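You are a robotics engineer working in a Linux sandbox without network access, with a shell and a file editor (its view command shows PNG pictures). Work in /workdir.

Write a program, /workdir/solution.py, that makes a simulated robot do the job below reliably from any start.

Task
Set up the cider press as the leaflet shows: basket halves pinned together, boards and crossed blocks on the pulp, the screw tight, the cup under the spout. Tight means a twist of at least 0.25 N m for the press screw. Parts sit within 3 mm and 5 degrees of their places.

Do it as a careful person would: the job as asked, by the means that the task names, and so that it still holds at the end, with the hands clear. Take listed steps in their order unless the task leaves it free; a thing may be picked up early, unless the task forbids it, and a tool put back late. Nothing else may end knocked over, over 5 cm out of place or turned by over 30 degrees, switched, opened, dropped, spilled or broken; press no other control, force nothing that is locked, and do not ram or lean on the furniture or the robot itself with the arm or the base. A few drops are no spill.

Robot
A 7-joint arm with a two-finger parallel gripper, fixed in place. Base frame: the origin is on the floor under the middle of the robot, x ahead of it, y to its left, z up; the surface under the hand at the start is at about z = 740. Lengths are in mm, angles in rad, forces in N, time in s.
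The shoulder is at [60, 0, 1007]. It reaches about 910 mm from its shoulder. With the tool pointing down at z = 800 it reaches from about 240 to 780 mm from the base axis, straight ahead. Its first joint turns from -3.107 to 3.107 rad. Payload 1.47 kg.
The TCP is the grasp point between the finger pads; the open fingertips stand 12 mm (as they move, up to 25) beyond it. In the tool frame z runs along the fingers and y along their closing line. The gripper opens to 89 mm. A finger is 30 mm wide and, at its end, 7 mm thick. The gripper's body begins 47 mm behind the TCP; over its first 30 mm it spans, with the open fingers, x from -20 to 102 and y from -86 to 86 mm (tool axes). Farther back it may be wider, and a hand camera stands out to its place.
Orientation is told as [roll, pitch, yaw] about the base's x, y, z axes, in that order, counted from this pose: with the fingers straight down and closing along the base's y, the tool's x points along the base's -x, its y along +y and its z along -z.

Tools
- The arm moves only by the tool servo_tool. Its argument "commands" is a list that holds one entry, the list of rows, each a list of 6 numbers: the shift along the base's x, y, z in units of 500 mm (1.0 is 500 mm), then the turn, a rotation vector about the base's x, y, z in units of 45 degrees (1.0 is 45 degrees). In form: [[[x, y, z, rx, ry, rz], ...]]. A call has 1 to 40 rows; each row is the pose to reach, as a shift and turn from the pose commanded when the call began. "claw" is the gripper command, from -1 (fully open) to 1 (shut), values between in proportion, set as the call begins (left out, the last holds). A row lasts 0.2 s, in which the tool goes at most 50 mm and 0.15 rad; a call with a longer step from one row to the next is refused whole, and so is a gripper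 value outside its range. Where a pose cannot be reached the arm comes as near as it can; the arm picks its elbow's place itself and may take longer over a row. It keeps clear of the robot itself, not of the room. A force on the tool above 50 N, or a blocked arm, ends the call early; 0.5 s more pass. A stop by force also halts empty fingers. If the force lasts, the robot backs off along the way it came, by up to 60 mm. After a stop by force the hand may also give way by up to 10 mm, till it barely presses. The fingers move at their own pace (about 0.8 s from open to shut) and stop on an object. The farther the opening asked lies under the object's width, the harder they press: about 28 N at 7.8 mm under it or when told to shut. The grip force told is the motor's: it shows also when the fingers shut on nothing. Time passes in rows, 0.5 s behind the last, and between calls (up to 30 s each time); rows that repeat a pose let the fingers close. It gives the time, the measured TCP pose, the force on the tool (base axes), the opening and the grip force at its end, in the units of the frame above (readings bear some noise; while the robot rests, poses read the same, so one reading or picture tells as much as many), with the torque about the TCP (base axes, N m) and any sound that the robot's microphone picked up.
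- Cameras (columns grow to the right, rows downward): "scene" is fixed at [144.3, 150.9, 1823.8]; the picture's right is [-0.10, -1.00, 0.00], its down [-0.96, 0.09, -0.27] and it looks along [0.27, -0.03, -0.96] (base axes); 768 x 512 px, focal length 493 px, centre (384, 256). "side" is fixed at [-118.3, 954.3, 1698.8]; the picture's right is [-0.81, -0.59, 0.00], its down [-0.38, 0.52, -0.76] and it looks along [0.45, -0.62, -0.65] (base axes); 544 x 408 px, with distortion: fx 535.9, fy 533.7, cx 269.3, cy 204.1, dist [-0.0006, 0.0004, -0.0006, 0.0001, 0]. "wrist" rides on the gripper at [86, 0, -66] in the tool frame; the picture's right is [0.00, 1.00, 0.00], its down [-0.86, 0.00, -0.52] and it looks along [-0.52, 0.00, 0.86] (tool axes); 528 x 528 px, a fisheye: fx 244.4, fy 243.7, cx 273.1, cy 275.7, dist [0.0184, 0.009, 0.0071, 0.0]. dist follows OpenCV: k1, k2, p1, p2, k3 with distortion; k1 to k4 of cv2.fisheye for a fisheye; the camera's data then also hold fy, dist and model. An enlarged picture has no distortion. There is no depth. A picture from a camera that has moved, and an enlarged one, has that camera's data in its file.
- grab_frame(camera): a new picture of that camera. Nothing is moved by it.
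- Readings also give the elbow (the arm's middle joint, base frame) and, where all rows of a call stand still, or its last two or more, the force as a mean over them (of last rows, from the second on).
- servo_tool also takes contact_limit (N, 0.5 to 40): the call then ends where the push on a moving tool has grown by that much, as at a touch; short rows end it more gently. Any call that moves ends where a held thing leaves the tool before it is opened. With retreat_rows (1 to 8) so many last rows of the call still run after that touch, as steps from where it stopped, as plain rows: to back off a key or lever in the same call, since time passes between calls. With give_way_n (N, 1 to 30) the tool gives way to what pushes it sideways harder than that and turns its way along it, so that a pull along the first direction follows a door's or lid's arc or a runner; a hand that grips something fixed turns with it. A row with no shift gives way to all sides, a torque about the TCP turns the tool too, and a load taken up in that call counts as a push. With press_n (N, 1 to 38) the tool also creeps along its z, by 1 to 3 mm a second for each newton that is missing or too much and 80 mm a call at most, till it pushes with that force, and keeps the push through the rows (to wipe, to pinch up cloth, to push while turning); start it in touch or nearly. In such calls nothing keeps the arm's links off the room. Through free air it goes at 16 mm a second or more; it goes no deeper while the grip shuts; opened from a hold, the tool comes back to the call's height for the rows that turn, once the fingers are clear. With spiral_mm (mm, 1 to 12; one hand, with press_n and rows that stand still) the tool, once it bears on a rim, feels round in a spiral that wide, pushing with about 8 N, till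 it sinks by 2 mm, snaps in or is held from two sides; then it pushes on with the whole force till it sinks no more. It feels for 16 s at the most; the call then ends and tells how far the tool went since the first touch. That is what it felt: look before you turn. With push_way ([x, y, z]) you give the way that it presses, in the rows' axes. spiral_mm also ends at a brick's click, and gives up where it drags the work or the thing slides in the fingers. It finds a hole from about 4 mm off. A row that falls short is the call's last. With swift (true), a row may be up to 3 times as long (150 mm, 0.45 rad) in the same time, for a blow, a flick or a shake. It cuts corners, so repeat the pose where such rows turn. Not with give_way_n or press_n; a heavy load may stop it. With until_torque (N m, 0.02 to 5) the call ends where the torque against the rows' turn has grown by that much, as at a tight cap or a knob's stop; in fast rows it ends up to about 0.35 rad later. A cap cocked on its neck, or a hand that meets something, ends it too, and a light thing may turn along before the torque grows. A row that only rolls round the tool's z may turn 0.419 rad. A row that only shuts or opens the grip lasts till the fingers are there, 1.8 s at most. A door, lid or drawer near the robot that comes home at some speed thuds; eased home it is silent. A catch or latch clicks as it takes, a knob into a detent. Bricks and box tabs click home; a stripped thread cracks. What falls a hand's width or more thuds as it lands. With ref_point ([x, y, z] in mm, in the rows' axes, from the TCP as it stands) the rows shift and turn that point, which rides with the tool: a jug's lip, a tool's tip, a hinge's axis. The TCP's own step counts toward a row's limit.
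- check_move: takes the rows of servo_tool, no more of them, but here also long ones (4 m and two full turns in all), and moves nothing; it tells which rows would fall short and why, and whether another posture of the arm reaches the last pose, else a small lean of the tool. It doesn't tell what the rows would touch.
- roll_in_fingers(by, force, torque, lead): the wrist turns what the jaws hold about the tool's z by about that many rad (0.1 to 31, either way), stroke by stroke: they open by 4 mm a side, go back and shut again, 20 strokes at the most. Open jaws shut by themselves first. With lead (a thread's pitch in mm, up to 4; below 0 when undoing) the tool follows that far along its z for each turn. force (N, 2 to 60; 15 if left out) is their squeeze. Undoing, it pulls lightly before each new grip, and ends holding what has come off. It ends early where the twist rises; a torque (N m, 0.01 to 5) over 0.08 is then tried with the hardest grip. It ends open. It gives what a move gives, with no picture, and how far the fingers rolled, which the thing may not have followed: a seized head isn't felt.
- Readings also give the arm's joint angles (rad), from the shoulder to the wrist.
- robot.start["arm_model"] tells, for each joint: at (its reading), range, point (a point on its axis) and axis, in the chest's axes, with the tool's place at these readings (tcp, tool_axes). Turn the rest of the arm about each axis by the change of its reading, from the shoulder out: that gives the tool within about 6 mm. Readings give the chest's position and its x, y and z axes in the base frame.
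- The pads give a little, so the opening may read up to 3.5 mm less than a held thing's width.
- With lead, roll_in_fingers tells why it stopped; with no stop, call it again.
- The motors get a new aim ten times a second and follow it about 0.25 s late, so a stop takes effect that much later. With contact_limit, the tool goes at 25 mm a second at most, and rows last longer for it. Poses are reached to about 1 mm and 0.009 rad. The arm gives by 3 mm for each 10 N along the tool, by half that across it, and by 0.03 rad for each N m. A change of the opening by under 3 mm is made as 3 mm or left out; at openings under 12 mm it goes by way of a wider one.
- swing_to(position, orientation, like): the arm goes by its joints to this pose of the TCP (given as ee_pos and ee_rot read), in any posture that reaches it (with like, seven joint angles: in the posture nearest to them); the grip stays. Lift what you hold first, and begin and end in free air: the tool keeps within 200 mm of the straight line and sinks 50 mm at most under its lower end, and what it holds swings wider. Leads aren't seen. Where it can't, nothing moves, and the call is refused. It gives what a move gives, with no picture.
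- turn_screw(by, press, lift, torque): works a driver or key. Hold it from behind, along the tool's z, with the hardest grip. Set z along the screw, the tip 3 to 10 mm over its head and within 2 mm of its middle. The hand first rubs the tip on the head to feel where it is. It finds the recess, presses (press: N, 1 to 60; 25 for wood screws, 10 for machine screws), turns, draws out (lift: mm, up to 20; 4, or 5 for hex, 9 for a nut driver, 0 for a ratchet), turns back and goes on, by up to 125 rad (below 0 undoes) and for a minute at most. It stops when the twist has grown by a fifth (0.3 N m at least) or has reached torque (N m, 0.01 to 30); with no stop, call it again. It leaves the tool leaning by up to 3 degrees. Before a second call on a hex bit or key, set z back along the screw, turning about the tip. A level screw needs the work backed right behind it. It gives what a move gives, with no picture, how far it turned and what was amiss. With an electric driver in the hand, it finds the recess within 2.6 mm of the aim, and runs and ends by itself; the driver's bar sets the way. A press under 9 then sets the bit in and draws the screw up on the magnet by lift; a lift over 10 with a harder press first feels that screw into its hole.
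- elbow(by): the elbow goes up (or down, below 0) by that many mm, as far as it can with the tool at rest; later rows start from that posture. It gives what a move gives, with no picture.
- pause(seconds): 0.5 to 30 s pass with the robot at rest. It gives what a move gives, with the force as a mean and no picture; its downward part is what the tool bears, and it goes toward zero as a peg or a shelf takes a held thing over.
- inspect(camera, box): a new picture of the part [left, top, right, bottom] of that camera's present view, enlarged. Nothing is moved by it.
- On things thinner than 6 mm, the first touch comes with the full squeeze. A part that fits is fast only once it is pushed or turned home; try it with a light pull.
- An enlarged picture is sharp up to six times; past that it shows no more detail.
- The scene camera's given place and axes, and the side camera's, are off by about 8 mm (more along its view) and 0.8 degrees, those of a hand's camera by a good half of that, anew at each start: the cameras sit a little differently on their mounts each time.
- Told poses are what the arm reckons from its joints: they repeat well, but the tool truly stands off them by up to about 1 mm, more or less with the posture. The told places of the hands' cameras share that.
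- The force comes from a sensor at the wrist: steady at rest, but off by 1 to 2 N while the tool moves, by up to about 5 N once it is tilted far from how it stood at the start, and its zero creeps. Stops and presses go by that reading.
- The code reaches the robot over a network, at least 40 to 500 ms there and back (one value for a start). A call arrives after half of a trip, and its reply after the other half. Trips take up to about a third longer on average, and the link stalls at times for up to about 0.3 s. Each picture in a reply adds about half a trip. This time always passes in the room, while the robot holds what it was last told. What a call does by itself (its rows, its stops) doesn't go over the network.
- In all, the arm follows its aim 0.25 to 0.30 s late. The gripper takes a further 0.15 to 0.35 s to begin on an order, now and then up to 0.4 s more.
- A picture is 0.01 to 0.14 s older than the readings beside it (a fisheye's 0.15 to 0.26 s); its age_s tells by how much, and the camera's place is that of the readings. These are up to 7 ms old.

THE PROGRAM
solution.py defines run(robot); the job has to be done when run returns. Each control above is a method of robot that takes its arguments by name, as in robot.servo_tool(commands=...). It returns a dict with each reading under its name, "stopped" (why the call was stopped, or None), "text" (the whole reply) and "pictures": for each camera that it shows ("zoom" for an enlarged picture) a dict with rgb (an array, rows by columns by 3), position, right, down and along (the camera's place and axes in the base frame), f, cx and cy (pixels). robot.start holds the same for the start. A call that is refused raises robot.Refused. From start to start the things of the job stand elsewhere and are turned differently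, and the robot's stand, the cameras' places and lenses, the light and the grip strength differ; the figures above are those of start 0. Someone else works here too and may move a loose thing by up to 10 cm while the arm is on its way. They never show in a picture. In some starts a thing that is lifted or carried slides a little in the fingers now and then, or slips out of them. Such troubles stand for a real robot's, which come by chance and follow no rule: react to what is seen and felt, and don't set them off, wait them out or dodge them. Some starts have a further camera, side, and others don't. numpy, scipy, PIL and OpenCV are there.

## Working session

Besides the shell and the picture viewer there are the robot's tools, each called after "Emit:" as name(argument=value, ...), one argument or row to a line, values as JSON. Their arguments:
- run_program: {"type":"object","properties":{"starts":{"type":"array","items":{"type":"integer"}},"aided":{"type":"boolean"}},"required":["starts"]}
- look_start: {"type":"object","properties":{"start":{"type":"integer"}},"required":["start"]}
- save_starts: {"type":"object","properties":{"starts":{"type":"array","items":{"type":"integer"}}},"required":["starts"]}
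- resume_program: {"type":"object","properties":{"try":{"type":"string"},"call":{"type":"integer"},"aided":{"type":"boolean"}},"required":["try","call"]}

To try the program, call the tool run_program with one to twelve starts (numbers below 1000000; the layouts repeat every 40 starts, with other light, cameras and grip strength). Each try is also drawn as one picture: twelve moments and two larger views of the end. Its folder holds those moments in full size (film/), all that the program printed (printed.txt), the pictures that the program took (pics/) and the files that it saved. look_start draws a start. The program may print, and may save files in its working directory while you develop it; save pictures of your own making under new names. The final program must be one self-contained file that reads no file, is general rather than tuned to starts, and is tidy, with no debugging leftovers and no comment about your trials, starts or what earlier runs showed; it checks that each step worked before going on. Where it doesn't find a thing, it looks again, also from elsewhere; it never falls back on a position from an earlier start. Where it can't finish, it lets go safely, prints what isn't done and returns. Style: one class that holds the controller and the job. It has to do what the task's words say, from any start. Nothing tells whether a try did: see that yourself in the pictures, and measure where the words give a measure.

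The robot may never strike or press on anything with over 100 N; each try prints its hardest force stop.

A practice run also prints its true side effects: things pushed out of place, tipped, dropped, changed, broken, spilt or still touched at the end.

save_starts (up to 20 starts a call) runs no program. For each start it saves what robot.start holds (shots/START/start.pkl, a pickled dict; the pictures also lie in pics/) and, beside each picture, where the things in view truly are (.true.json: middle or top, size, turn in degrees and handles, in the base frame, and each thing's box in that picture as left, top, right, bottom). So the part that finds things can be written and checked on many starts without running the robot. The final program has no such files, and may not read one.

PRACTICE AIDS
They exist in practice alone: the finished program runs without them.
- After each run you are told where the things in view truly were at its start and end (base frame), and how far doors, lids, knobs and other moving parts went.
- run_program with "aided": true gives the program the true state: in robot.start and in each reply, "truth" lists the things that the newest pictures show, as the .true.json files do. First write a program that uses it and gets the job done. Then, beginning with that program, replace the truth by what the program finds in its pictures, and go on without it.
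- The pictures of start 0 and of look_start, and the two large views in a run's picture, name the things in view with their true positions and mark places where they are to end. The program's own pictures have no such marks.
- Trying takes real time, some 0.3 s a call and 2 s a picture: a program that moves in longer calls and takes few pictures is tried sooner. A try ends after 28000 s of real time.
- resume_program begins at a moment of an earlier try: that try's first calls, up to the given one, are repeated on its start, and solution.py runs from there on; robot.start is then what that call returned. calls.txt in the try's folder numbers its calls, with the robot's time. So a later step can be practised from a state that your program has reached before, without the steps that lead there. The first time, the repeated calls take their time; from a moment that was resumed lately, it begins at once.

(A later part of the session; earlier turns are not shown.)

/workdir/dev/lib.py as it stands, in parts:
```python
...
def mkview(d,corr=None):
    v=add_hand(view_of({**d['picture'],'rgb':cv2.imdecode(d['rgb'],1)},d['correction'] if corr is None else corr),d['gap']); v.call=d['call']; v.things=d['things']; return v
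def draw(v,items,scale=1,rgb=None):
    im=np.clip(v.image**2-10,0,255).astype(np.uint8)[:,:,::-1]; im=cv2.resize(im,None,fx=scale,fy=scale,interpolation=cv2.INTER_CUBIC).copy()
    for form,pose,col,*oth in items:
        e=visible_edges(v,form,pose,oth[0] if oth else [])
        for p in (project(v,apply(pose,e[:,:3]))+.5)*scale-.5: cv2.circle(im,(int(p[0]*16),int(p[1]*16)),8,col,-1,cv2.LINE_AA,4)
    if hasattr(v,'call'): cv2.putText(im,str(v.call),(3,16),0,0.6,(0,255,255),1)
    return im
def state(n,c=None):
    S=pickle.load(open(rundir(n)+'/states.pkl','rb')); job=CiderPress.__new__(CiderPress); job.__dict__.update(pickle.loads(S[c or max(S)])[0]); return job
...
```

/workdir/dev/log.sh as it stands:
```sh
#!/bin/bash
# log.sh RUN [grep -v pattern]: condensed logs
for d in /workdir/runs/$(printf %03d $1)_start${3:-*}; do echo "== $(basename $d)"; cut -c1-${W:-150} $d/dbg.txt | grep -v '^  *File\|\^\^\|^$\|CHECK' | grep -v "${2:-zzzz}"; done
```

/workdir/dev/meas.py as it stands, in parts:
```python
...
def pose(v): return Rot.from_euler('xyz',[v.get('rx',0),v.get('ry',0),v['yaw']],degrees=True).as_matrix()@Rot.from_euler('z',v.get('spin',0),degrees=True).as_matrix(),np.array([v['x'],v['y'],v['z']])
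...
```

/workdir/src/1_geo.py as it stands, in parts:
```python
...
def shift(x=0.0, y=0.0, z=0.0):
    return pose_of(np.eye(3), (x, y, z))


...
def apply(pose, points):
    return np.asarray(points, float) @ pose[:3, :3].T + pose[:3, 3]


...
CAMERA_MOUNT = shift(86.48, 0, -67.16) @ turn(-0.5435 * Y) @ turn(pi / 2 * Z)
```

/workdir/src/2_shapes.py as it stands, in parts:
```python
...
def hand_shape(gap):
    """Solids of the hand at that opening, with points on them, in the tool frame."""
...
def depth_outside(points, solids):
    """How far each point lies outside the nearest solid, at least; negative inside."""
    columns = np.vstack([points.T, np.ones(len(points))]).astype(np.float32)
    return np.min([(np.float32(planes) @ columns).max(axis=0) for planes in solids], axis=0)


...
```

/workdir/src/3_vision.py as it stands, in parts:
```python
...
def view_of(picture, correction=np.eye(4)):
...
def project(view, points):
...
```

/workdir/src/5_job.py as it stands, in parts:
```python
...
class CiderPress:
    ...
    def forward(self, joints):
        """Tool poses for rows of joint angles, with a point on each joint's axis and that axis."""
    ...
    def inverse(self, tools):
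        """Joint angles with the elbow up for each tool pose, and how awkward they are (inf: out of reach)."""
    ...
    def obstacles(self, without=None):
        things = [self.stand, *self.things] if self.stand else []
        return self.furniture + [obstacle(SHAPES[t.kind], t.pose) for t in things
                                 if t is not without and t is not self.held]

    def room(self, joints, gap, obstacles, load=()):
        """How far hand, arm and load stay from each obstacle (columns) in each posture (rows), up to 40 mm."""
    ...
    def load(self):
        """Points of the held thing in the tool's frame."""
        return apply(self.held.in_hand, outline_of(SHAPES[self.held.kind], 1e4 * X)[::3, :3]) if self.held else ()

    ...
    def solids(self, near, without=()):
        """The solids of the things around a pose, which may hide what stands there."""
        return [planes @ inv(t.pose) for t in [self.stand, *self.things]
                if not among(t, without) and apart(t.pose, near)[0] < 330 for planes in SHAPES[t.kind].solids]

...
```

Emit:
run_program(
  starts=[53,55,56,57,58,59],
  aided=true,
)

```text
start 53: the program ran to its end; ended at 247 s after 110 calls; force stops 0; side effects: none; picture: runs/027_start53/film.png
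truly, at the start (base frame, mm): press stand middle [325.0, 515.0, 824.0], turned -37.0 degrees; basket half middle [189.0, 758.0, 795.0], turned 100.0 degrees; pressing board middle [52.0, 691.0, 753.0], turned -60.0 degrees; basket half middle [564.0, 416.0, 795.0], turned -53.0 degrees; pressing board middle [572.0, 248.0, 753.0], turned -25.0 degrees; pressing block middle [35.0, 506.0, 750.0], turned -143.0 degrees; pressing block middle [223.0, 326.0, 750.0], turned -114.0 degrees; pressing block middle [-10.0, 607.0, 750.0], turned -65.0 degrees; pressing block middle [-91.0, 649.0, 750.0], turned -26.0 degrees; thrust disc middle [459.0, 311.0, 749.0], turned 44.0 degrees; locking pin middle [315.0, 265.0, 782.0], turned -45.0 degrees; locking pin middle [354.0, 226.0, 782.0], turned -45.0 degrees; juice cup middle [122.0, 568.0, 766.0], turned 46.0 degrees; press screw middle [457.0, 103.0, 758.0], turned 146.0 degrees; pin rack middle [361.0, 219.0, 760.0], turned -45.0 degrees
truly, at the end (base frame, mm): press stand middle [325.0, 515.0, 824.0], turned -37.0 degrees; basket half middle [151.0, 776.0, 795.0], turned -99.0 degrees; pressing board middle [52.0, 691.0, 753.0], turned -60.0 degrees; basket half middle [564.0, 416.0, 795.0], turned -53.0 degrees; pressing board middle [572.0, 248.0, 753.0], turned -25.0 degrees; pressing block middle [31.0, 500.0, 750.0], turned -132.0 degrees; pressing block middle [223.0, 326.0, 750.0], turned -114.0 degrees; pressing block middle [-10.0, 608.0, 750.0], turned -64.0 degrees; pressing block middle [-91.0, 649.0, 750.0], turned -26.0 degrees; thrust disc middle [459.0, 311.0, 749.0], turned 44.0 degrees; locking pin middle [315.0, 265.0, 782.0], turned -45.0 degrees; locking pin middle [354.0, 226.0, 782.0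], turned -45.0 degrees; juice cup middle [144.0, 517.0, 766.0], turned 56.0 degrees; press screw middle [457.0, 103.0, 758.0], turned 146.0 degrees; short green log middle [-109.0, 718.0, 750.0], turned 45.0 degrees; short plain log middle [-145.0, 753.0, 750.0], turned 45.0 degrees
Stopped, because the arm was stopped on its way. Not done: basket half, basket half, pin, pin, board, board, block, block, block, block, disc, screw, cup, tightening the screw.

start 55: the program ran to its end; ended at 1176 s after 535 calls; force stops 0; side effects: none; picture: runs/027_start55/film.png
truly, at the start (base frame, mm): press stand middle [369.0, 443.0, 824.0], turned -45.0 degrees; basket half middle [295.0, 730.0, 795.0], turned -51.0 degrees; pressing board middle [128.0, 676.0, 753.0], turned -43.0 degrees; basket half middle [591.0, 322.0, 795.0], turned -48.0 degrees; pressing board middle [615.0, 496.0, 753.0], turned 118.0 degrees; pressing block middle [155.0, 476.0, 750.0], turned 69.0 degrees; pressing block middle [23.0, 641.0, 750.0], turned -35.0 degrees; pressing block middle [34.0, 506.0, 750.0], turned -60.0 degrees; pressing block middle [250.0, 288.0, 750.0], turned -135.0 degrees; thrust disc middle [462.0, 266.0, 749.0], turned 16.0 degrees; locking pin middle [408.0, 159.0, 782.0], turned -47.0 degrees; locking pin middle [446.0, 119.0, 782.0], turned -47.0 degrees; juice cup middle [196.0, 542.0, 766.0], turned -54.0 degrees; press screw middle [592.0, 142.0, 758.0], turned 5.0 degrees; pin rack middle [453.0, 111.0, 760.0], turned -47.0 degrees
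truly, at the end (base frame, mm): press stand middle [369.0, 443.0, 824.0], turned -44.0 degrees; basket half middle [417.0, 492.0, 879.0], turned -44.0 degrees; pressing board middle [369.0, 443.0, 912.0], turned 136.0 degrees; basket half middle [364.0, 438.0, 879.0], turned 135.0 degrees; pressing board middle [411.0, 487.0, 912.0], turned -44.0 degrees; pressing block middle [409.0, 484.0, 955.0], turned 46.0 degrees; pressing block middle [372.0, 484.0, 935.0], turned -44.0 degrees; pressing block middle [409.0, 446.0, 935.0], turned 135.0 degrees; pressing block middle [372.0, 446.0, 955.0], turned 45.0 degrees; thrust disc middle [390.0, 466.0, 974.0], turned -29.0 degrees; locking pin middle [331.0, 523.0, 924.0], turned -44.0 degrees; locking pin middle [449.0, 408.0, 924.0], turned -45.0 degrees; juice cup middle [296.0, 368.0, 782.0], turned 112.0 degrees; press screw middle [390.0, 465.0, 950.0], turned 124.0 degrees
The cider press is set up.

start 56: the program ran to its end; ended at 894 s after 393 calls; force stops 0; side effects: none; picture: runs/027_start56/film.png
truly, at the start (base frame, mm): press stand middle [301.0, 513.0, 824.0], turned -45.0 degrees; basket half middle [155.0, 824.0, 795.0], turned -67.0 degrees; pressing board middle [7.0, 729.0, 753.0], turned -150.0 degrees; basket half middle [630.0, 351.0, 795.0], turned -146.0 degrees; pressing board middle [503.0, 242.0, 753.0], turned -26.0 degrees; pressing block middle [174.0, 387.0, 750.0], turned -134.0 degrees; pressing block middle [219.0, 665.0, 750.0], turned -169.0 degrees; pressing block middle [12.0, 527.0, 750.0], turned 122.0 degrees; pressing block middle [73.0, 674.0, 750.0], turned 119.0 degrees; thrust disc middle [402.0, 341.0, 749.0], turned -54.0 degrees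; locking pin middle [326.0, 218.0, 782.0], turned -35.0 degrees; locking pin middle [371.0, 187.0, 782.0], turned -35.0 degrees; juice cup middle [122.0, 591.0, 766.0], turned 3.0 degrees; press screw middle [540.0, 488.0, 758.0], turned 73.0 degrees; pin rack middle [379.0, 181.0, 760.0], turned -35.0 degrees
truly, at the end (base frame, mm): press stand middle [301.0, 512.0, 824.0], turned -45.0 degrees; basket half middle [349.0, 561.0, 879.0], turned -44.0 degrees; pressing board middle [300.0, 511.0, 912.0], turned 135.0 degrees; basket half middle [295.0, 507.0, 879.0], turned 135.0 degrees; pressing board middle [344.0, 556.0, 912.0], turned -45.0 degrees; pressing block middle [340.0, 552.0, 955.0], turned -135.0 degrees; pressing block middle [304.0, 515.0, 955.0], turned 45.0 degrees; pressing block middle [340.0, 515.0, 935.0], turned 135.0 degrees; pressing block middle [303.0, 552.0, 935.0], turned -45.0 degrees; thrust disc middle [322.0, 534.0, 974.0], turned -159.0 degrees; locking pin middle [381.0, 476.0, 924.0], turned -45.0 degrees; locking pin middle [263.0, 592.0, 924.0], turned -45.0 degrees; juice cup middle [226.0, 439.0, 782.0], turned 108.0 degrees; press screw middle [322.0, 533.0, 950.0], turned 107.0 degrees
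The cider press is set up.

start 57: the program ran to its end; ended at 837 s after 404 calls; force stops 0; side effects: none; picture: runs/027_start57/film.png
truly, at the start (base frame, mm): press stand middle [466.0, 456.0, 824.0], turned -42.0 degrees; basket half middle [291.0, 726.0, 795.0], turned -31.0 degrees; pressing board middle [161.0, 690.0, 753.0], turned -44.0 degrees; basket half middle [750.0, 416.0, 795.0], turned 81.0 degrees; pressing board middle [653.0, 237.0, 753.0], turned 56.0 degrees; pressing block middle [207.0, 551.0, 750.0], turned 49.0 degrees; pressing block middle [120.0, 605.0, 750.0], turned 125.0 degrees; pressing block middle [122.0, 500.0, 750.0], turned -33.0 degrees; pressing block middle [29.0, 593.0, 750.0], turned 137.0 degrees; thrust disc middle [545.0, 274.0, 749.0], turned -49.0 degrees; locking pin middle [437.0, 206.0, 782.0], turned -47.0 degrees; locking pin middle [474.0, 166.0, 782.0], turned -47.0 degrees; juice cup middle [177.0, 393.0, 766.0], turned -10.0 degrees; press screw middle [650.0, 49.0, 758.0], turned 10.0 degrees; short green log middle [32.0, 647.0, 750.0], turned 45.0 degrees; short plain log middle [-4.0, 682.0, 750.0], turned 45.0 degrees
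truly, at the end (base frame, mm): press stand middle [466.0, 456.0, 824.0], turned -42.0 degrees; basket half middle [512.0, 505.0, 879.0], turned -42.0 degrees; pressing board middle [507.0, 501.0, 912.0], turned -43.0 degrees; basket half middle [460.0, 450.0, 879.0], turned 137.0 degrees; pressing board middle [464.0, 455.0, 912.0], turned 138.0 degrees; pressing block middle [467.0, 496.0, 935.0], turned -42.0 degrees; pressing block middle [504.0, 497.0, 955.0], turned -132.0 degrees; pressing block middle [505.0, 460.0, 935.0], turned -43.0 degrees; pressing block middle [468.0, 459.0, 955.0], turned -132.0 degrees; thrust disc middle [486.0, 478.0, 974.0], turned 149.0 degrees; locking pin middle [547.0, 421.0, 924.0], turned -41.0 degrees; locking pin middle [426.0, 534.0, 924.0], turned -43.0 degrees; juice cup middle [395.0, 378.0, 782.0], turned 157.0 degrees; press screw middle [486.0, 478.0, 950.0], turned 138.0 degrees; pin rack middle [481.0, 158.0, 760.0], turned -47.0 degrees; leaflet middle [520.0, 793.0, 873.0], turned -44.0 degrees
The cider press is set up.

start 58: the program ran to its end; ended at 847 s after 424 calls; force stops 5, the hardest at 50 N; side effects: none; picture: runs/027_start58/film.png
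truly, at the start (base frame, mm): press stand middle [578.0, 183.0, 824.0], turned -89.0 degrees; basket half middle [653.0, 470.0, 795.0], turned -90.0 degrees; pressing board middle [551.0, 543.0, 753.0], turned 93.0 degrees; basket half middle [720.0, -40.0, 795.0], turned 31.0 degrees; pressing board middle [633.0, -206.0, 753.0], turned 170.0 degrees; pressing block middle [412.0, 370.0, 750.0], turned -47.0 degrees; pressing block middle [724.0, 378.0, 750.0], turned 168.0 degrees; pressing block middle [402.0, 547.0, 750.0], turned -82.0 degrees; pressing block middle [447.0, 472.0, 750.0], turned -146.0 degrees; thrust disc middle [510.0, -35.0, 749.0], turned -72.0 degrees; locking pin middle [374.0, 16.0, 782.0], turned -90.0 degrees; locking pin middle [374.0, -39.0, 782.0], turned -90.0 degrees; juice cup middle [355.0, 265.0, 766.0], turned 148.0 degrees; press screw middle [383.0, -215.0, 758.0], turned -89.0 degrees; short green log middle [430.0, 635.0, 750.0], turned 0.0 degrees
truly, at the end (base frame, mm): press stand middle [578.0, 183.0, 824.0], turned -89.0 degrees; basket half middle [646.0, 184.0, 879.0], turned -89.0 degrees; pressing board middle [576.0, 183.0, 912.0], turned 91.0 degrees; basket half middle [571.0, 183.0, 879.0], turned 91.0 degrees; pressing board middle [640.0, 185.0, 912.0], turned -89.0 degrees; pressing block middle [608.0, 158.0, 935.0], turned -89.0 degrees; pressing block middle [634.0, 185.0, 955.0], turned 1.0 degrees; pressing block middle [582.0, 182.0, 955.0], turned 1.0 degrees; pressing block middle [607.0, 210.0, 935.0], turned 91.0 degrees; thrust disc middle [608.0, 183.0, 974.0], turned 49.0 degrees; locking pin middle [607.0, 266.0, 924.0], turned 91.0 degrees; locking pin middle [609.0, 101.0, 924.0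], turned -91.0 degrees; juice cup middle [355.0, 265.0, 766.0], turned 148.0 degrees; press screw middle [383.0, -215.0, 758.0], turned -89.0 degrees; pin rack middle [374.0, -40.0, 760.0], turned -90.0 degrees
Stopped, because the arm was stopped on its way. Not done: screw, cup, tightening the screw.

start 59: the program ran to its end; ended at 862 s after 419 calls; force stops 0; side effects: none; picture: runs/027_start59/film.png
truly, at the start (base frame, mm): press stand middle [353.0, 485.0, 824.0], turned -39.0 degrees; basket half middle [184.0, 734.0, 795.0], turned -45.0 degrees; pressing board middle [120.0, 657.0, 753.0], turned -47.0 degrees; basket half middle [615.0, 394.0, 795.0], turned 26.0 degrees; pressing board middle [572.0, 174.0, 753.0], turned -170.0 degrees; pressing block middle [55.0, 471.0, 750.0], turned -70.0 degrees; pressing block middle [121.0, 521.0, 750.0], turned -120.0 degrees; pressing block middle [189.0, 574.0, 750.0], turned -35.0 degrees; pressing block middle [21.0, 586.0, 750.0], turned -96.0 degrees; thrust disc middle [445.0, 275.0, 749.0], turned -45.0 degrees; locking pin middle [378.0, 197.0, 782.0], turned -53.0 degrees; locking pin middle [411.0, 153.0, 782.0], turned -53.0 degrees; juice cup middle [256.0, 283.0, 766.0], turned 23.0 degrees; press screw middle [453.0, 97.0, 801.0], turned -53.0 degrees; pin rack middle [417.0, 145.0, 760.0], turned -53.0 degrees
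truly, at the end (base frame, mm): press stand middle [353.0, 485.0, 824.0], turned -40.0 degrees; basket half middle [396.0, 538.0, 879.0], turned -40.0 degrees; pressing board middle [352.0, 485.0, 912.0], turned 140.0 degrees; basket half middle [348.0, 480.0, 879.0], turned 140.0 degrees; pressing board middle [392.0, 533.0, 912.0], turned -39.0 degrees; pressing block middle [392.0, 491.0, 935.0], turned -39.0 degrees; pressing block middle [355.0, 489.0, 955.0], turned 50.0 degrees; pressing block middle [389.0, 529.0, 955.0], turned 50.0 degrees; pressing block middle [353.0, 526.0, 935.0], turned 140.0 degrees; thrust disc middle [371.0, 508.0, 974.0], turned 96.0 degrees; locking pin middle [309.0, 562.0, 924.0], turned -40.0 degrees; locking pin middle [436.0, 456.0, 924.0], turned 141.0 degrees; juice cup middle [285.0, 406.0, 782.0], turned -167.0 degrees; press screw middle [372.0, 508.0, 950.0], turned 21.0 degrees; leaflet middle [463.0, 771.0, 873.0], turned -44.0 degrees
The cider press is set up.
```

```bash
cd /workdir; export OMP_NUM_THREADS=1; python3 dev/final.py 27 55 56 57 59 | cut -c1-220; W=170 dev/log.sh 27 'track\|held\|bias\|half 0\|cand\|joints\|doubt\|review\|  press\|bench\|stand 0\|missing \[\]\|eyes\|swing\|calib\|short' 53 | sed 's/stopped in row//' | head -40;  W=170 dev/log.sh 27 'track\|held\|bias\|half 0\|cand\|joints\|doubt\|review\|  press\|bench\|stand 0\|missing \[\]\|eyes\|calib\|short' 58 | sed 's/stopped in row//' | tail -32
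```

```text
55 bas(-1,0,0) bas(0,1,0) pin(-1,0,0) pin(0,-1,0) boa(-1,0,0) boa(0,0,0) blo(-2,0,0) blo(0,1,0) blo(-1,0,0) blo(0,0,0) dis(-1,-1,0) scr(0,0,-13) cup(0,0,0)
56 bas(-1,-1,0) bas(0,-1,0) pin(0,0,0) pin(-1,-1,0) boa(0,0,0) boa(-1,-1,0) blo(0,-1,0) blo(0,-1,0) blo(0,-1,0) blo(0,0,0) dis(0,-1,0) scr(0,0,-13) cup(0,-1,0)
57 bas(0,0,0) bas(1,1,0) pin(-1,1,0) pin(2,1,0) boa(1,-1,0) boa(0,0,0) blo(0,0,0) blo(1,0,0) blo(0,1,0) blo(0,-1,0) dis(0,0,0) scr(0,0,-13) cup(0,-1,0)
59 bas(-1,-1,0) bas(0,-1,0) pin(-1,0,0) pin(-1,-1,0) boa(0,-1,0) boa(-1,-1,0) blo(-1,0,0) blo(0,0,0) blo(-1,-1,0) blo(0,-1,0) dis(1,-1,0) scr(0,0,-13) cup(-1,-1,0)
== 027_start53
  0    ELBOW 171 [ 1.44 -0.71 -0.7   1.99 -0.44  1.72 -2.34] want [ 0.31 -0.46  0.    2.02 -0.    1.58 -2.83]
 39 grip basket half [51.6 42.7 113.1 | -32.7 16.9 121.9] 24 1.65 to [0.2 0.0 84.0 | 0.0 0.0 180.0] 
 52    SLIP at [ 179.  695. 1014.] gap 0.0
 52 SETBACK the basket half has slipped out
 63    novel [40.89  8.04  4.28] [ 42. 568.] [179. 508.] [759. 798.]
 73    identify basket half 4 [ 40. 568.   6.] 0.63 2044 [90.3 610.4 818.4 | 94.3 58.9 -97.4] E(-0.3 -1.4 -0.1) z78.4
 77 grip basket half [2.7 -67.7 56.1 | 114.5 10.6 -128.1] 21 4.15 to [145.7 800.0 762.3 | 0.0 18.0 0.0] 
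 95    stop  11: the force on the tool changed b of 12 [1.3 -0.7 -1.9 | -0.0 0.7 0.3] [ 0.5 -0.5  0.7]
 99 SETBACK the basket half is not where it was
102    ELBOW 6 [ 1.9   1.12 -0.07  0.96 -1.16  1.41  2.13] want [ 1.86  1.12  0.    0.96 -1.22  1.44  2.14]
102    stop  3: the arm was blocked (arm near th of 19 [-38.5 -312.9 238.7 | -37.2 36.9 35.9] [ 0.2 -0.2  2.4]
102 SETBACK the arm was stopped on its way
103    ELBOW 6 [ 1.9   1.13 -0.07  0.96 -1.16  1.41  2.13] want [ 1.86  1.13  0.    0.96 -1.22  1.44  2.14]
103    stop  2: the arm was blocked (arm near th of 8 [-3.6 1.6 36.0 | -0.2 -0.2 -0.4] [ 0.6 -0.7  0.6]
104    ELBOW 6 [ 1.9   1.12 -0.07  0.96 -1.16  1.41  2.13] want [ 1.86  1.12  0.    0.96 -1.22  1.44  2.14]
104    stop  2: the arm was blocked (arm near th of 23 [100.5 -117.2 5.7 | -16.5 57.7 77.7] [ 0.1 -0.6  2.2]
104 SETBACK the arm was stopped on its way
105    ELBOW 6 [ 1.9   1.12 -0.07  0.97 -1.16  1.41  2.13] want [ 1.86  1.12  0.    0.96 -1.22  1.44  2.14]
105    stop  2: the arm was blocked (arm near th of 8 [-2.6 1.1 35.7 | -0.2 -0.0 -0.3] [ 0.4 -0.6  0.3]
106    ELBOW 6 [ 1.9   1.12 -0.07  0.97 -1.16  1.41  2.13] want [ 1.86  1.12  0.    0.97 -1.22  1.44  2.14]
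106    stop  2: the arm was blocked (arm near th of 19 [-41.0 -312.1 239.7 | -37.4 36.6 35.8] [ 0.5 -0.4  0.8]
106 SETBACK the arm was stopped on its way
107    ELBOW 6 [ 1.9   1.12 -0.07  0.97 -1.16  1.41  2.13] want [ 1.86  1.12  0.    0.97 -1.22  1.44  2.14]
107    stop  2: the arm was blocked (arm near th of 8 [0.2 -0.1 34.9 | 0.1 -0.0 -0.0] [ 0.5 -0.6  0.3]
108    ELBOW 6 [ 1.9   1.12 -0.07  0.97 -1.16  1.41  2.13] want [ 1.86  1.12  0.    0.96 -1.22  1.44  2.14]
108    stop  1: the arm was blocked (arm near th of 23 [100.2 -118.6 8.3 | -16.7 57.4 77.5] [ 0.3 -0.7  0.5]
108 SETBACK the arm was stopped on its way
109    ELBOW 6 [ 1.9   1.12 -0.07  0.97 -1.16  1.41  2.13] want [ 1.86  1.12  0.    0.97 -1.22  1.44  2.14]
109    stop  2: the arm was blocked (arm near th of 8 [0.4 -0.2 34.8 | 0.2 -0.0 -0.0] [ 0.5 -0.9  0.5]
110    ELBOW 6 [ 1.9   1.12 -0.07  0.97 -1.16  1.41  2.13] want [ 1.86  1.12  0.    0.97 -1.22  1.44  2.14]
110    stop  1: the arm was blocked (arm near th of 19 [19.5 -295.1 310.4 | -38.6 36.4 36.9] [ 0.3 -0.7  0.3]
110 END time 246.9 real 307 cpu 125
300 grip block [0.0 5.2 30.5 | -11.8 11.8 89.4] 32 2.53 to [-26.0 0.0 205.0 | 0.0 0.0 0.0] 
303    swing [ 0.51  0.01 -0.53  0.01  0.07 -0.02 -0.06] 19.02 None
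326 grip block [0.0 5.2 30.5 | -11.8 11.8 89.4] 32 2.52 to [26.0 0.0 205.0 | 0.0 0.0 0.0] 
328    swing [-0.44  0.07  0.55 -0.02 -0.33  0.1   0.18] 57.24 None
351 grip disc [-0.0 -0.0 32.0 | 0.0 -0.0 90.0] 42 1.71 to [0.0 0.0 225.0 | 0.0 0.0 0.0] 
375 grip screw [-9.9 -17.1 76.9 | 39.6 -68.5 50.6] 22 7.38 to [540.0 -181.3 746.1 | -69.7 44.1 53.7] 
383    stop  7: the force on the tool changed by of 8 [-0.7 -0.9 -7.5 | 0.2 -0.0 0.1] [-0.3 -0.1  0. ]
383 SETBACK the fingers met something on their way to the screw
388 grip screw [-17.7 -10.2 80.9 | 54.9 14.7 -141.1] 22 11.55 to [496.6 -163.4 746.1 | -44.7 65.2 17.7] 
391    stop None of 21 [-4.4 5.6 -2.2 | 1.9 0.4 -2.1] [ 5.1 19.7  7.9]
393    stop  2: the force on the tool passed its of 4 [-71.8 -27.2 -24.9 | 2.3 0.5 -1.6] [-2.   7.1  0.9]
393 SETBACK the arm was stopped on its way
395    stop None of 4 [2.9 12.3 5.8 | 1.0 0.9 -0.9] [  9.4  26.8 -12.1]
396    stop  3: the force on the tool passed its of 19 [137.6 177.8 -20.7 | 12.1 10.9 91.3] [ 0.1  1.7 -2.8]
396 SETBACK the arm was stopped on its way
397    ELBOW 172 [-1.36 -1.01  0.61  2.92  1.2   0.89  1.59] want [-0.69 -0.86  0.    3.01  0.52  0.44  2.07]
398    swing [-0.92 -0.23  0.75 -0.08  0.76  0.35 -0.54] 174.91 None
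402 grip screw [-17.7 -10.2 80.9 | 54.9 14.7 -141.1] 22 12.55 to [496.6 -163.4 746.1 | -44.7 65.2 17.7] 
405    stop None of 21 [-3.0 5.7 -1.9 | 1.9 0.1 -1.7] [ 1.8 19.8  7.1]
407    stop  3: the force on the tool passed its of 4 [-55.6 -25.4 -17.9 | 1.1 0.2 -0.1] [ 0.4  1.2 -2.4]
407 SETBACK the arm was stopped on its way
409    stop None of 4 [5.0 13.8 6.8 | 0.4 1.1 -1.7] [ 10.5  28.1 -13. ]
409    route 1210.0 300 -29 92
410    ELBOW 134 [-1.25 -0.76  0.65  2.93  1.34  0.62  1.53] want [-0.6  -0.64  0.    3.01  0.77  0.24  1.91]
410    stop  2: the force on the tool passed its of 23 [115.9 213.5 63.4 | 10.7 7.5 96.0] [-0.8  7.9 -1. ]
410 SETBACK the arm was stopped on its way
412    swing [-0.88 -0.21  0.73 -0.07  0.71  0.34 -0.5 ] 164.74 None
416 grip screw [-17.7 -10.2 80.9 | 54.9 14.7 -141.1] 22 13.55 to [496.6 -163.4 746.1 | -44.7 65.2 17.7] 
419    stop None of 21 [-3.5 5.6 -2.0 | 2.1 0.4 -1.7] [ 4.2 20.   6.8]
421    stop  3: the force on the tool passed its of 4 [-52.3 -25.9 -19.8 | 1.3 0.0 -0.3] [ 0.6  1.  -2.5]
421 SETBACK the arm was stopped on its way
424 END time 846.8 real 801 cpu 108
```

```bash
cd /workdir; grep -h "blocked" runs/027_start53/*.txt | sort | uniq -c | sort -rn | head -3 | cut -c1-260; tail -5 runs/027_start53/calls.txt; awk '$1>=375 && $1<=396' runs/027_start58/dbg.txt | cut -c1-150; ls runs/027_start58/film runs/027_start53/film | tr '\n' ' '
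```

```text
      1 110    stop stopped in row 1: the arm was blocked (arm near th of 19 [19.5 -295.1 310.4 | -38.6 36.4 36.9] [ 0.3 -0.7  0.3]
      1 109    stop stopped in row 2: the arm was blocked (arm near th of 8 [0.4 -0.2 34.8 | 0.2 -0.0 -0.0] [ 0.5 -0.9  0.5]
      1 108    stop stopped in row 1: the arm was blocked (arm near th of 23 [100.2 -118.6 8.3 | -16.7 57.4 77.5] [ 0.3 -0.7  0.5]
106 243.3 s servo_tool
107 244.2 s servo_tool
108 245.1 s servo_tool
109 246.0 s servo_tool
110 246.9 s servo_tool
375    press 0.83 272 [0.0 -0.2 0.0 | -0.0 -0.0 0.0]
375    review pin 0.71 132 [-0.6 0.2 -0.0 | 0.0 -0.0 3.3] E(0.9 0.5 -0.0) z182.0
375    review block 0.0 0 [-0.0 0.0 0.0 | 0.0 0.0 0.0] E(0.8 0.3 -0.0) z185.0
375    review block 0.0 0 [0.0 0.0 0.0 | -0.0 0.0 0.0] E(0.5 0.5 -0.0) z185.0
375    review disc 0.84 175 [-0.2 -0.2 -0.0 | 0.0 0.0 0.0] E(0.1 0.8 -0.0) z225.0
375 CHECKPOINT
375 grip screw [-9.9 -17.1 76.9 | 39.6 -68.5 50.6] 22 7.38 to [540.0 -181.3 746.1 | -69.7 44.1 53.7] 
380    track screw 0.82 0.71 161 [-0.8 0.9 -0.4 | -0.1 0.1 1.1]
382    track screw 0.84 1.0 135 [0.2 -0.3 -0.2 | -0.0 -0.0 0.4]
383    stop stopped in row 7: the force on the tool changed by of 8 [-0.7 -0.9 -7.5 | 0.2 -0.0 0.1] [-0.3 -0.1  0. ]
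383 SETBACK the fingers met something on their way to the screw
385 missing []
387    press 0.85 273 [-0.2 -1.0 0.0 | -0.0 -0.0 -0.0]
388    press 0.86 272 [-0.0 0.0 0.0 | -0.0 -0.0 0.0]
388    review pin 0.75 132 [1.6 -0.2 0.0 | -0.0 0.0 0.3] E(0.7 -1.0 -0.0) z182.0
388    review block 0.0 0 [-0.0 0.0 0.0 | 0.0 0.0 0.0] E(0.8 0.3 -0.0) z185.0
388    review block 0.0 0 [0.0 0.0 0.0 | -0.0 0.0 0.0] E(0.5 0.5 -0.0) z185.0
388    review disc 0.87 177 [-0.1 0.3 -0.0 | 0.0 0.0 -0.0] E(-0.2 0.6 -0.0) z225.0
388 CHECKPOINT
388 grip screw [-17.7 -10.2 80.9 | 54.9 14.7 -141.1] 22 11.55 to [496.6 -163.4 746.1 | -44.7 65.2 17.7] 
391    stop None of 21 [-4.4 5.6 -2.2 | 1.9 0.4 -2.1] [ 5.1 19.7  7.9]
393    stop stopped in row 2: the force on the tool passed its of 4 [-71.8 -27.2 -24.9 | 2.3 0.5 -1.6] [-2.   7.1  0.9]
393 SETBACK the arm was stopped on its way
395    stop None of 4 [2.9 12.3 5.8 | 1.0 0.9 -0.9] [  9.4  26.8 -12.1]
395 missing []
396    stop stopped in row 3: the force on the tool passed its of 19 [137.6 177.8 -20.7 | 12.1 10.9 91.3] [ 0.1  1.7 -2.8]
396 SETBACK the arm was stopped on its way
runs/027_start53/film: 00_0s.png 01_14s.png 02_33s.png 03_57s.png 04_72s.png 05_88s.png 06_102s.png 07_118s.png 08_134s.png 09_199s.png 10_228s.png 11_247s.png  runs/027_start58/film: 00_0s.png 01_26s.png 02_82s.png 03_112s.png 04_141s.png 05_182s.png 06_261s.png 07_334s.png 08_421s.png 09_528s.png 10_740s.png 11_847s.png 
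```

View /workdir/runs/027_start53/film.png

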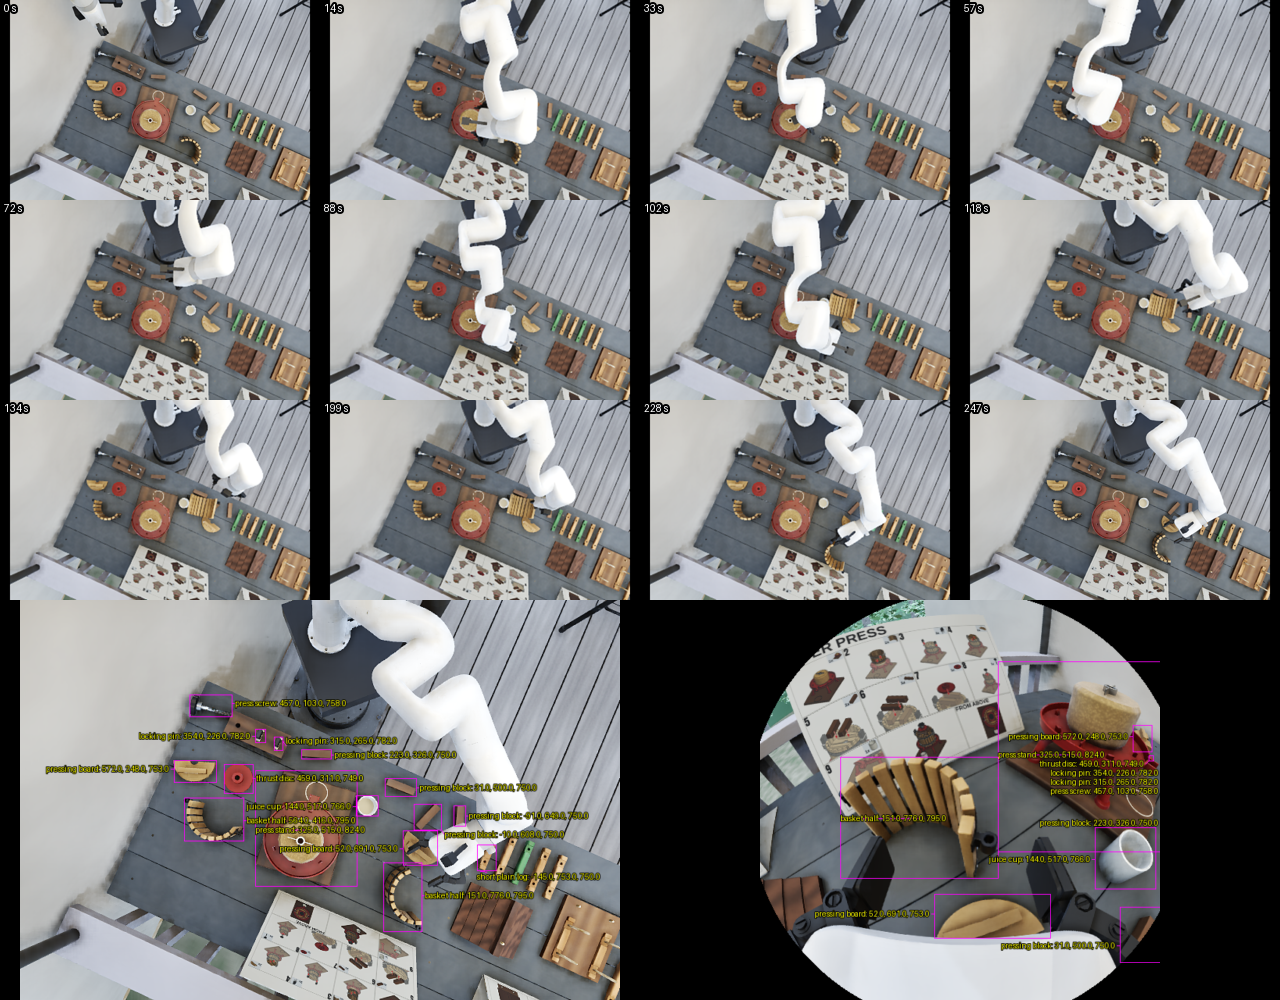

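```bash
cd /workdir; sed -n 96,104p runs/027_start53/calls.txt; cp solution.py /tmp/sol_keep.py; cat > solution.py <<'EOF1'
import numpy as np
def run(robot):
    def show(tag,r): print(tag,'|',r['stopped'],'|',np.round(r['ee_pos']),np.round(r['ee_rot'],2),np.round(r['joint angles'],2),np.round(r['elbow']))
    s=robot.start; show('start',s); print(s['text'][:700])
    r=robot.servo_tool(commands=[[[0,0,z/500,0,0,0] for z in (5,10,15,20,20)]]); show('up',r)
    r=robot.check_move(commands=[[[0,0,z/500,0,0,0] for z in (20,50,100)]]); print(r['text'][:500])
    try:
        p=np.array(s['ee_pos'])+[0,-40,150]; r=robot.swing_to(position=p.tolist(),orientation=s['ee_rot']); show('swing',r)
    except robot.Refused as e: print('refused',e)
    r=robot.servo_tool(commands=[[[0,0,z/500,0,0,0] for z in (5,10,15,20,20)]]); show('up',r)
EOF1
```

```text
96 227.9 s inspect
97 229.9 s servo_tool
98 233.1 s servo_tool
99 233.2 s inspect
100 235.9 s servo_tool
101 238.4 s servo_tool
102 239.5 s servo_tool
103 240.5 s servo_tool
104 241.5 s servo_tool
```

Emit:
resume_program(
  try="027_start53",
  call=102,
)

```text
start 53: the program ran to its end; ended at 244 s after 4 calls; force stops 0; side effects: none; picture: runs/028_start53/film.png
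truly, at the start (base frame, mm): press stand middle [325.0, 515.0, 824.0], turned -37.0 degrees; basket half middle [189.0, 758.0, 795.0], turned 100.0 degrees; pressing board middle [52.0, 691.0, 753.0], turned -60.0 degrees; basket half middle [564.0, 416.0, 795.0], turned -53.0 degrees; pressing board middle [572.0, 248.0, 753.0], turned -25.0 degrees; pressing block middle [35.0, 506.0, 750.0], turned -143.0 degrees; pressing block middle [223.0, 326.0, 750.0], turned -114.0 degrees; pressing block middle [-10.0, 607.0, 750.0], turned -65.0 degrees; pressing block middle [-91.0, 649.0, 750.0], turned -26.0 degrees; thrust disc middle [459.0, 311.0, 749.0], turned 44.0 degrees; locking pin middle [315.0, 265.0, 782.0], turned -45.0 degrees; locking pin middle [354.0, 226.0, 782.0], turned -45.0 degrees; juice cup middle [122.0, 568.0, 766.0], turned 46.0 degrees; press screw middle [457.0, 103.0, 758.0], turned 146.0 degrees; pin rack middle [361.0, 219.0, 760.0], turned -45.0 degrees
truly, at the end (base frame, mm): press stand middle [325.0, 515.0, 824.0], turned -37.0 degrees; basket half middle [151.0, 776.0, 795.0], turned -99.0 degrees; pressing board middle [52.0, 691.0, 753.0], turned -60.0 degrees; basket half middle [564.0, 416.0, 795.0], turned -53.0 degrees; pressing board middle [572.0, 248.0, 753.0], turned -25.0 degrees; pressing block middle [31.0, 500.0, 750.0], turned -132.0 degrees; pressing block middle [223.0, 326.0, 750.0], turned -114.0 degrees; pressing block middle [-10.0, 608.0, 750.0], turned -64.0 degrees; pressing block middle [-91.0, 649.0, 750.0], turned -26.0 degrees; thrust disc middle [459.0, 311.0, 749.0], turned 44.0 degrees; locking pin middle [315.0, 265.0, 782.0], turned -45.0 degrees; locking pin middle [354.0, 226.0, 782.0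], turned -45.0 degrees; juice cup middle [144.0, 517.0, 766.0], turned 56.0 degrees; press screw middle [457.0, 103.0, 758.0], turned 146.0 degrees; short green log middle [-109.0, 718.0, 750.0], turned 45.0 degrees; short plain log middle [-145.0, 753.0, 750.0], turned 45.0 degrees
start | stopped in row 3: the arm was blocked (arm near the robot's body); the commanded pose is now the measured one | [ 77. 713. 865.] [-0.19  1.2  -3.11] [ 1.9   1.12 -0.07  0.96 -1.16  1.41  2.13] [ -28.  273. 1086.]
time: 239.5
ee_pos: [77.0, 712.6, 864.6]
ee_rot: [-0.189, 1.196, -3.112]
ft_force: [0.2, -0.2, 2.4]
wrist_torque: [-0.01, 0.26, 0.08]
finger_gap: 88.4
finger_force: 0.0
joint angles: [1.895, 1.124, -0.073, 0.958, -1.159, 1.414, 2.133]
elbow: [-27.9, 273.0, 1085.7]
joints allow a turn about the tool's z of: [0.0, -5.061]
chest position: [0.0, -0.1, 1007.1]
chest axes: [[1.0, 0.0, 0.0], [0.0, 1.0, 0.0001], [0.0, -0.0001, 1.0]]
stops so far: 1
stopped in row 3: the arm was blocked (arm near the robot's body); the commanded pose is now the measured one
up | stopped in row 4: the arm was blocked (arm near the robot's body); the commanded pose is now the measured one | [ 77. 711. 873.] [-0.17  1.19 -3.1 ] [ 1.9   1.1  -0.07  0.97 -1.16  1.42  2.12] [ -28.  271. 1092.]
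every row is in reach
swing | None | [  77.  672. 1015.] [-0.18  1.19 -3.1 ] [ 1.6   0.79  0.49  1.21 -1.49  1.7   2.07] [  28.  239. 1181.]
up | None | [  77.  673. 1034.] [-0.18  1.2  -3.1 ] [ 1.61  0.77  0.49  1.18 -1.48  1.71  2.03] [  27.  237. 1185.]
```

```bash
cd /workdir; cp /tmp/sol_keep.py solution.py; export OMP_NUM_THREADS=1; cat > /tmp/a.py <<'EOF1'
import sys; sys.path.insert(0,'/workdir/dev'); from lib import *
ims=[]
for s in (0,13,23,17,31,8):
    st=pickle.load(open(f'/workdir/shots/{s}/start.pkl','rb')); v=view_of(st['pictures']['scene']); im=st['pictures']['scene']['rgb'][:,:,::-1].copy()
    print(s,v.pose[:3,3],np.round(st['chest position']),st['arm_model']['point'][0])
    for x in range(-200,101,50):
        for y in range(0,301,50):
            p=project(v,np.array([[x,y,740.]]))[0]; cv2.circle(im,tuple(p.astype(int)),2,(0,0,255) if (x,y)==(0,0) else (0,255,255) if x==0 or y==0 else (0,255,0),-1)
    ims.append(im[292:,200:600])
im=np.vstack([np.hstack(ims[:3]),np.hstack(ims[3:])]); side=pickle.load(open('/workdir/shots/0/start.pkl','rb'))['pictures']['side']['rgb'][:,:,::-1]
cv2.imwrite('/tmp/m1.png',np.vstack([im,np.hstack([side,cv2.resize(cv2.imread('/workdir/runs/027_start53/film/11_247s.png'),(656,408))])]))
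EOF1
python3 /tmp/a.py
```

```text
0 [ 144.3  150.9 1823.8] [  -0.    0. 1007.] [60.0, 0.0, 0.0]
13 [ -43.1  469.9 1860.3] [   0.   -0. 1007.] [60.0, 0.0, 0.0]
23 [ 248.   149.7 1812.2] [   0.   -0. 1007.] [60.0, 0.0, 0.0]
17 [ 387.6  507.9 1892.5] [  -0.    0. 1007.] [60.0, 0.0, 0.0]
31 [ 500.5 -197.6 1848.8] [   0.   -0. 1007.] [60.0, 0.0, 0.0]
8 [ 312.4  248.9 1851.2] [   0.   -0. 1007.] [60.0, 0.0, 0.0]
```

View /tmp/m1.png

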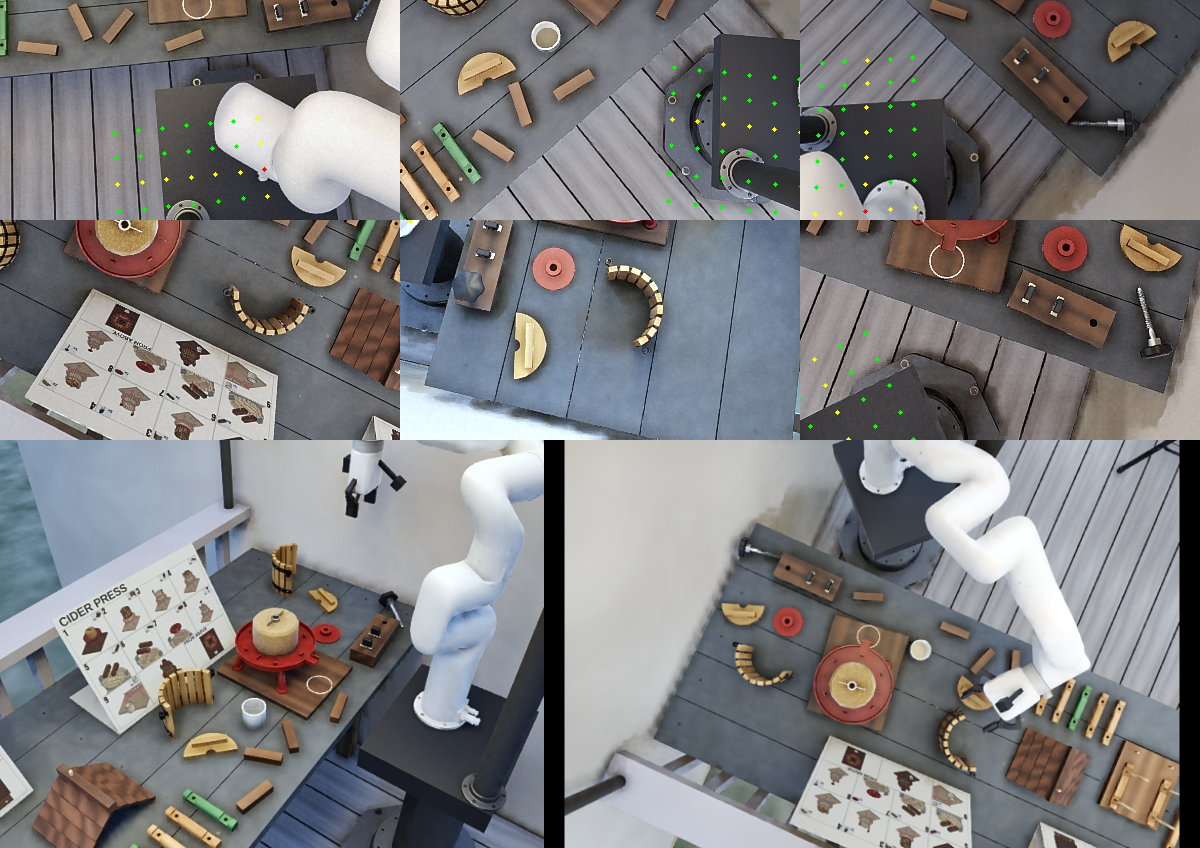

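```bash
cd /workdir; export OMP_NUM_THREADS=1; grep -n "^def hand_shape" -A24 src/2_shapes.py | cut -c1-150; cat > /tmp/a.py <<'EOF1'
import sys; sys.path.insert(0,'/workdir/dev'); from lib import *
job=state('27_58',388); V=load('27_58'); names=['floor','col','wall','leaf','leaf2','stand']+[x.kind for x in job.things]; ims=[]
for c,dz in ((382,27.5),(392,0)):
    d=[d for d in V if d['call']==c][0]; v=mkview(d); tool=v.told@inv(CAMERA_MOUNT)@shift(z=dz); ims.append(cv2.resize(draw(v,[]),(520,520)))
    J,s=job.inverse([tool]); T,ax,_=job.forward(J); print(c,J,np.rint(ax[0,3:]),tool[:3,:4])
    print({n:round(v) for n,v in zip(names,job.room(J,22,job.obstacles())[0]) if v<40})
    h=hand_shape(22); D=depth_outside(apply(tool,h.points),job.furniture[2].solids)-h.margins; print('hand-wall',D.min(),h.points[D.argmin()],'wall planes',job.furniture[2].solids[0].round(2)[:,[0,1,3]].tolist())
cv2.imwrite('/tmp/m1.png',np.hstack(ims+[cv2.resize(cv2.imread('/workdir/runs/027_start58/film/11_847s.png'),(780,520))]))
EOF1
python3 /tmp/a.py; grep bench runs/027_start58/dbg.txt
```

```text
200:def hand_shape(gap):
201-    """Solids of the hand at that opening, with points on them, in the tool frame."""
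202-    tip, half = fingertip(gap), gap / 2
203-    finger = [(-15, 15, half, half + 7, tip - 11, tip, 5), (-15, 15, half, half + 11, tip - 40, tip - 11, 7),
204-              (-13, 13, half + 2, half + 20, tip - 52, tip - 40, 9), (-13, 13, half + 2, half + 34, -60, tip - 52, 10),
205-              (-13, 13, 30, 51 + 0.4 * gap, -100, -50, 14)]
206-    boxes = finger + [(x0, x1, -y1, -y0, z0, z1, step) for x0, x1, y0, y1, z0, z1, step in finger]
207-    boxes += [(-21, 21, -47, 47, -80, -47, 12), (-39, 39, -50, 50, -150, -80, 17)]
208-    unseen = [(-58, -39, -22, 22, -140, -95, 17), (70, 104, -16, 16, -92, -60, 12), (39, 80, -6, 6, -135, -85, 14)]
209-    hand = joined(*[solid(oblong(*b[:4]), *b[4:6]) for b in boxes])
210-    hand.boxes = [np.array(list(product(b[:2], b[2:4], b[4:6]))) for b in boxes]
211-    points = []
212-    for *sides, step in boxes + unseen:
213-        low, high = np.reshape(sides, (3, 2)).T
214-        grid = np.array(list(product(*[np.linspace(a, b, int((b - a) / step) + 2) for a, b in zip(low, high)])))
215-        points.append(grid[(np.isclose(grid, low) | np.isclose(grid, high)).any(axis=1)])
216-    hand.points = np.vstack(points)
217-    hand.margins = 8 * ramp(hand.points[:, 2], -10, -80)
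218-    return hand
219-
220-
221-def depth_outside(points, solids):
222-    """How far each point lies outside the nearest solid, at least; negative inside."""
223-    columns = np.vstack([points.T, np.ones(len(points))]).astype(np.float32)
224-    return np.min([(np.float32(planes) @ columns).max(axis=0) for planes in solids], axis=0)
382 [[-0.38  0.05  0.    2.67 -1.31  0.58  0.8 ]] [[ 123.  -25. 1297.]
 [ 319. -103. 1017.]
 [ 319. -103. 1017.]
 [ 372. -113.  906.]] [[   1.      0.      0.01  373.06]
 [   0.01   -0.82   -0.57 -198.72]
 [   0.      0.57   -0.82  782.92]]
{'floor': 12, 'rack': 5, 'screw': 4}
hand-wall 41.21965026855469 [-15.    18.    24.92] wall planes [[-1.0, 0.0, 121.1], [-0.0, -1.0, -556.0], [0.0, -0.0, 740.0], [-0.0, 0.0, -1940.0], [0.0, 1.0, 268.0], [1.0, -0.0, -1221.1]]
392 [[-0.56 -0.46  0.    2.87  0.95  0.18  1.74]] [[  -9.   44. 1293.]
 [ 232. -109. 1089.]
 [ 232. -109. 1089.]
 [ 290. -200. 1030.]] [[  -0.82    0.1     0.56  374.46]
 [  -0.      0.98   -0.18 -227.6 ]
 [  -0.57   -0.15   -0.8   909.1 ]]
{'col': 23, 'wall': -13}
hand-wall -12.916704450334821 [ 13.  -59.8 -50. ] wall planes [[-1.0, 0.0, 121.1], [-0.0, -1.0, -556.0], [0.0, -0.0, 740.0], [-0.0, 0.0, -1940.0], [0.0, 1.0, 268.0], [1.0, -0.0, -1221.1]]
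  5 bench 0.44 [ 312.62 -251.09  740.     -0.      0.     -0.01] leaflet 0.55 [676.15 182.35   0.01   0.    -0.     0.01]
 15 bench 0.42 [ 320.36 -256.92  740.     -0.     -0.     -0.  ] leaflet 0.55 [680.2 185.3  -0.    0.    0.   -0. ]
```

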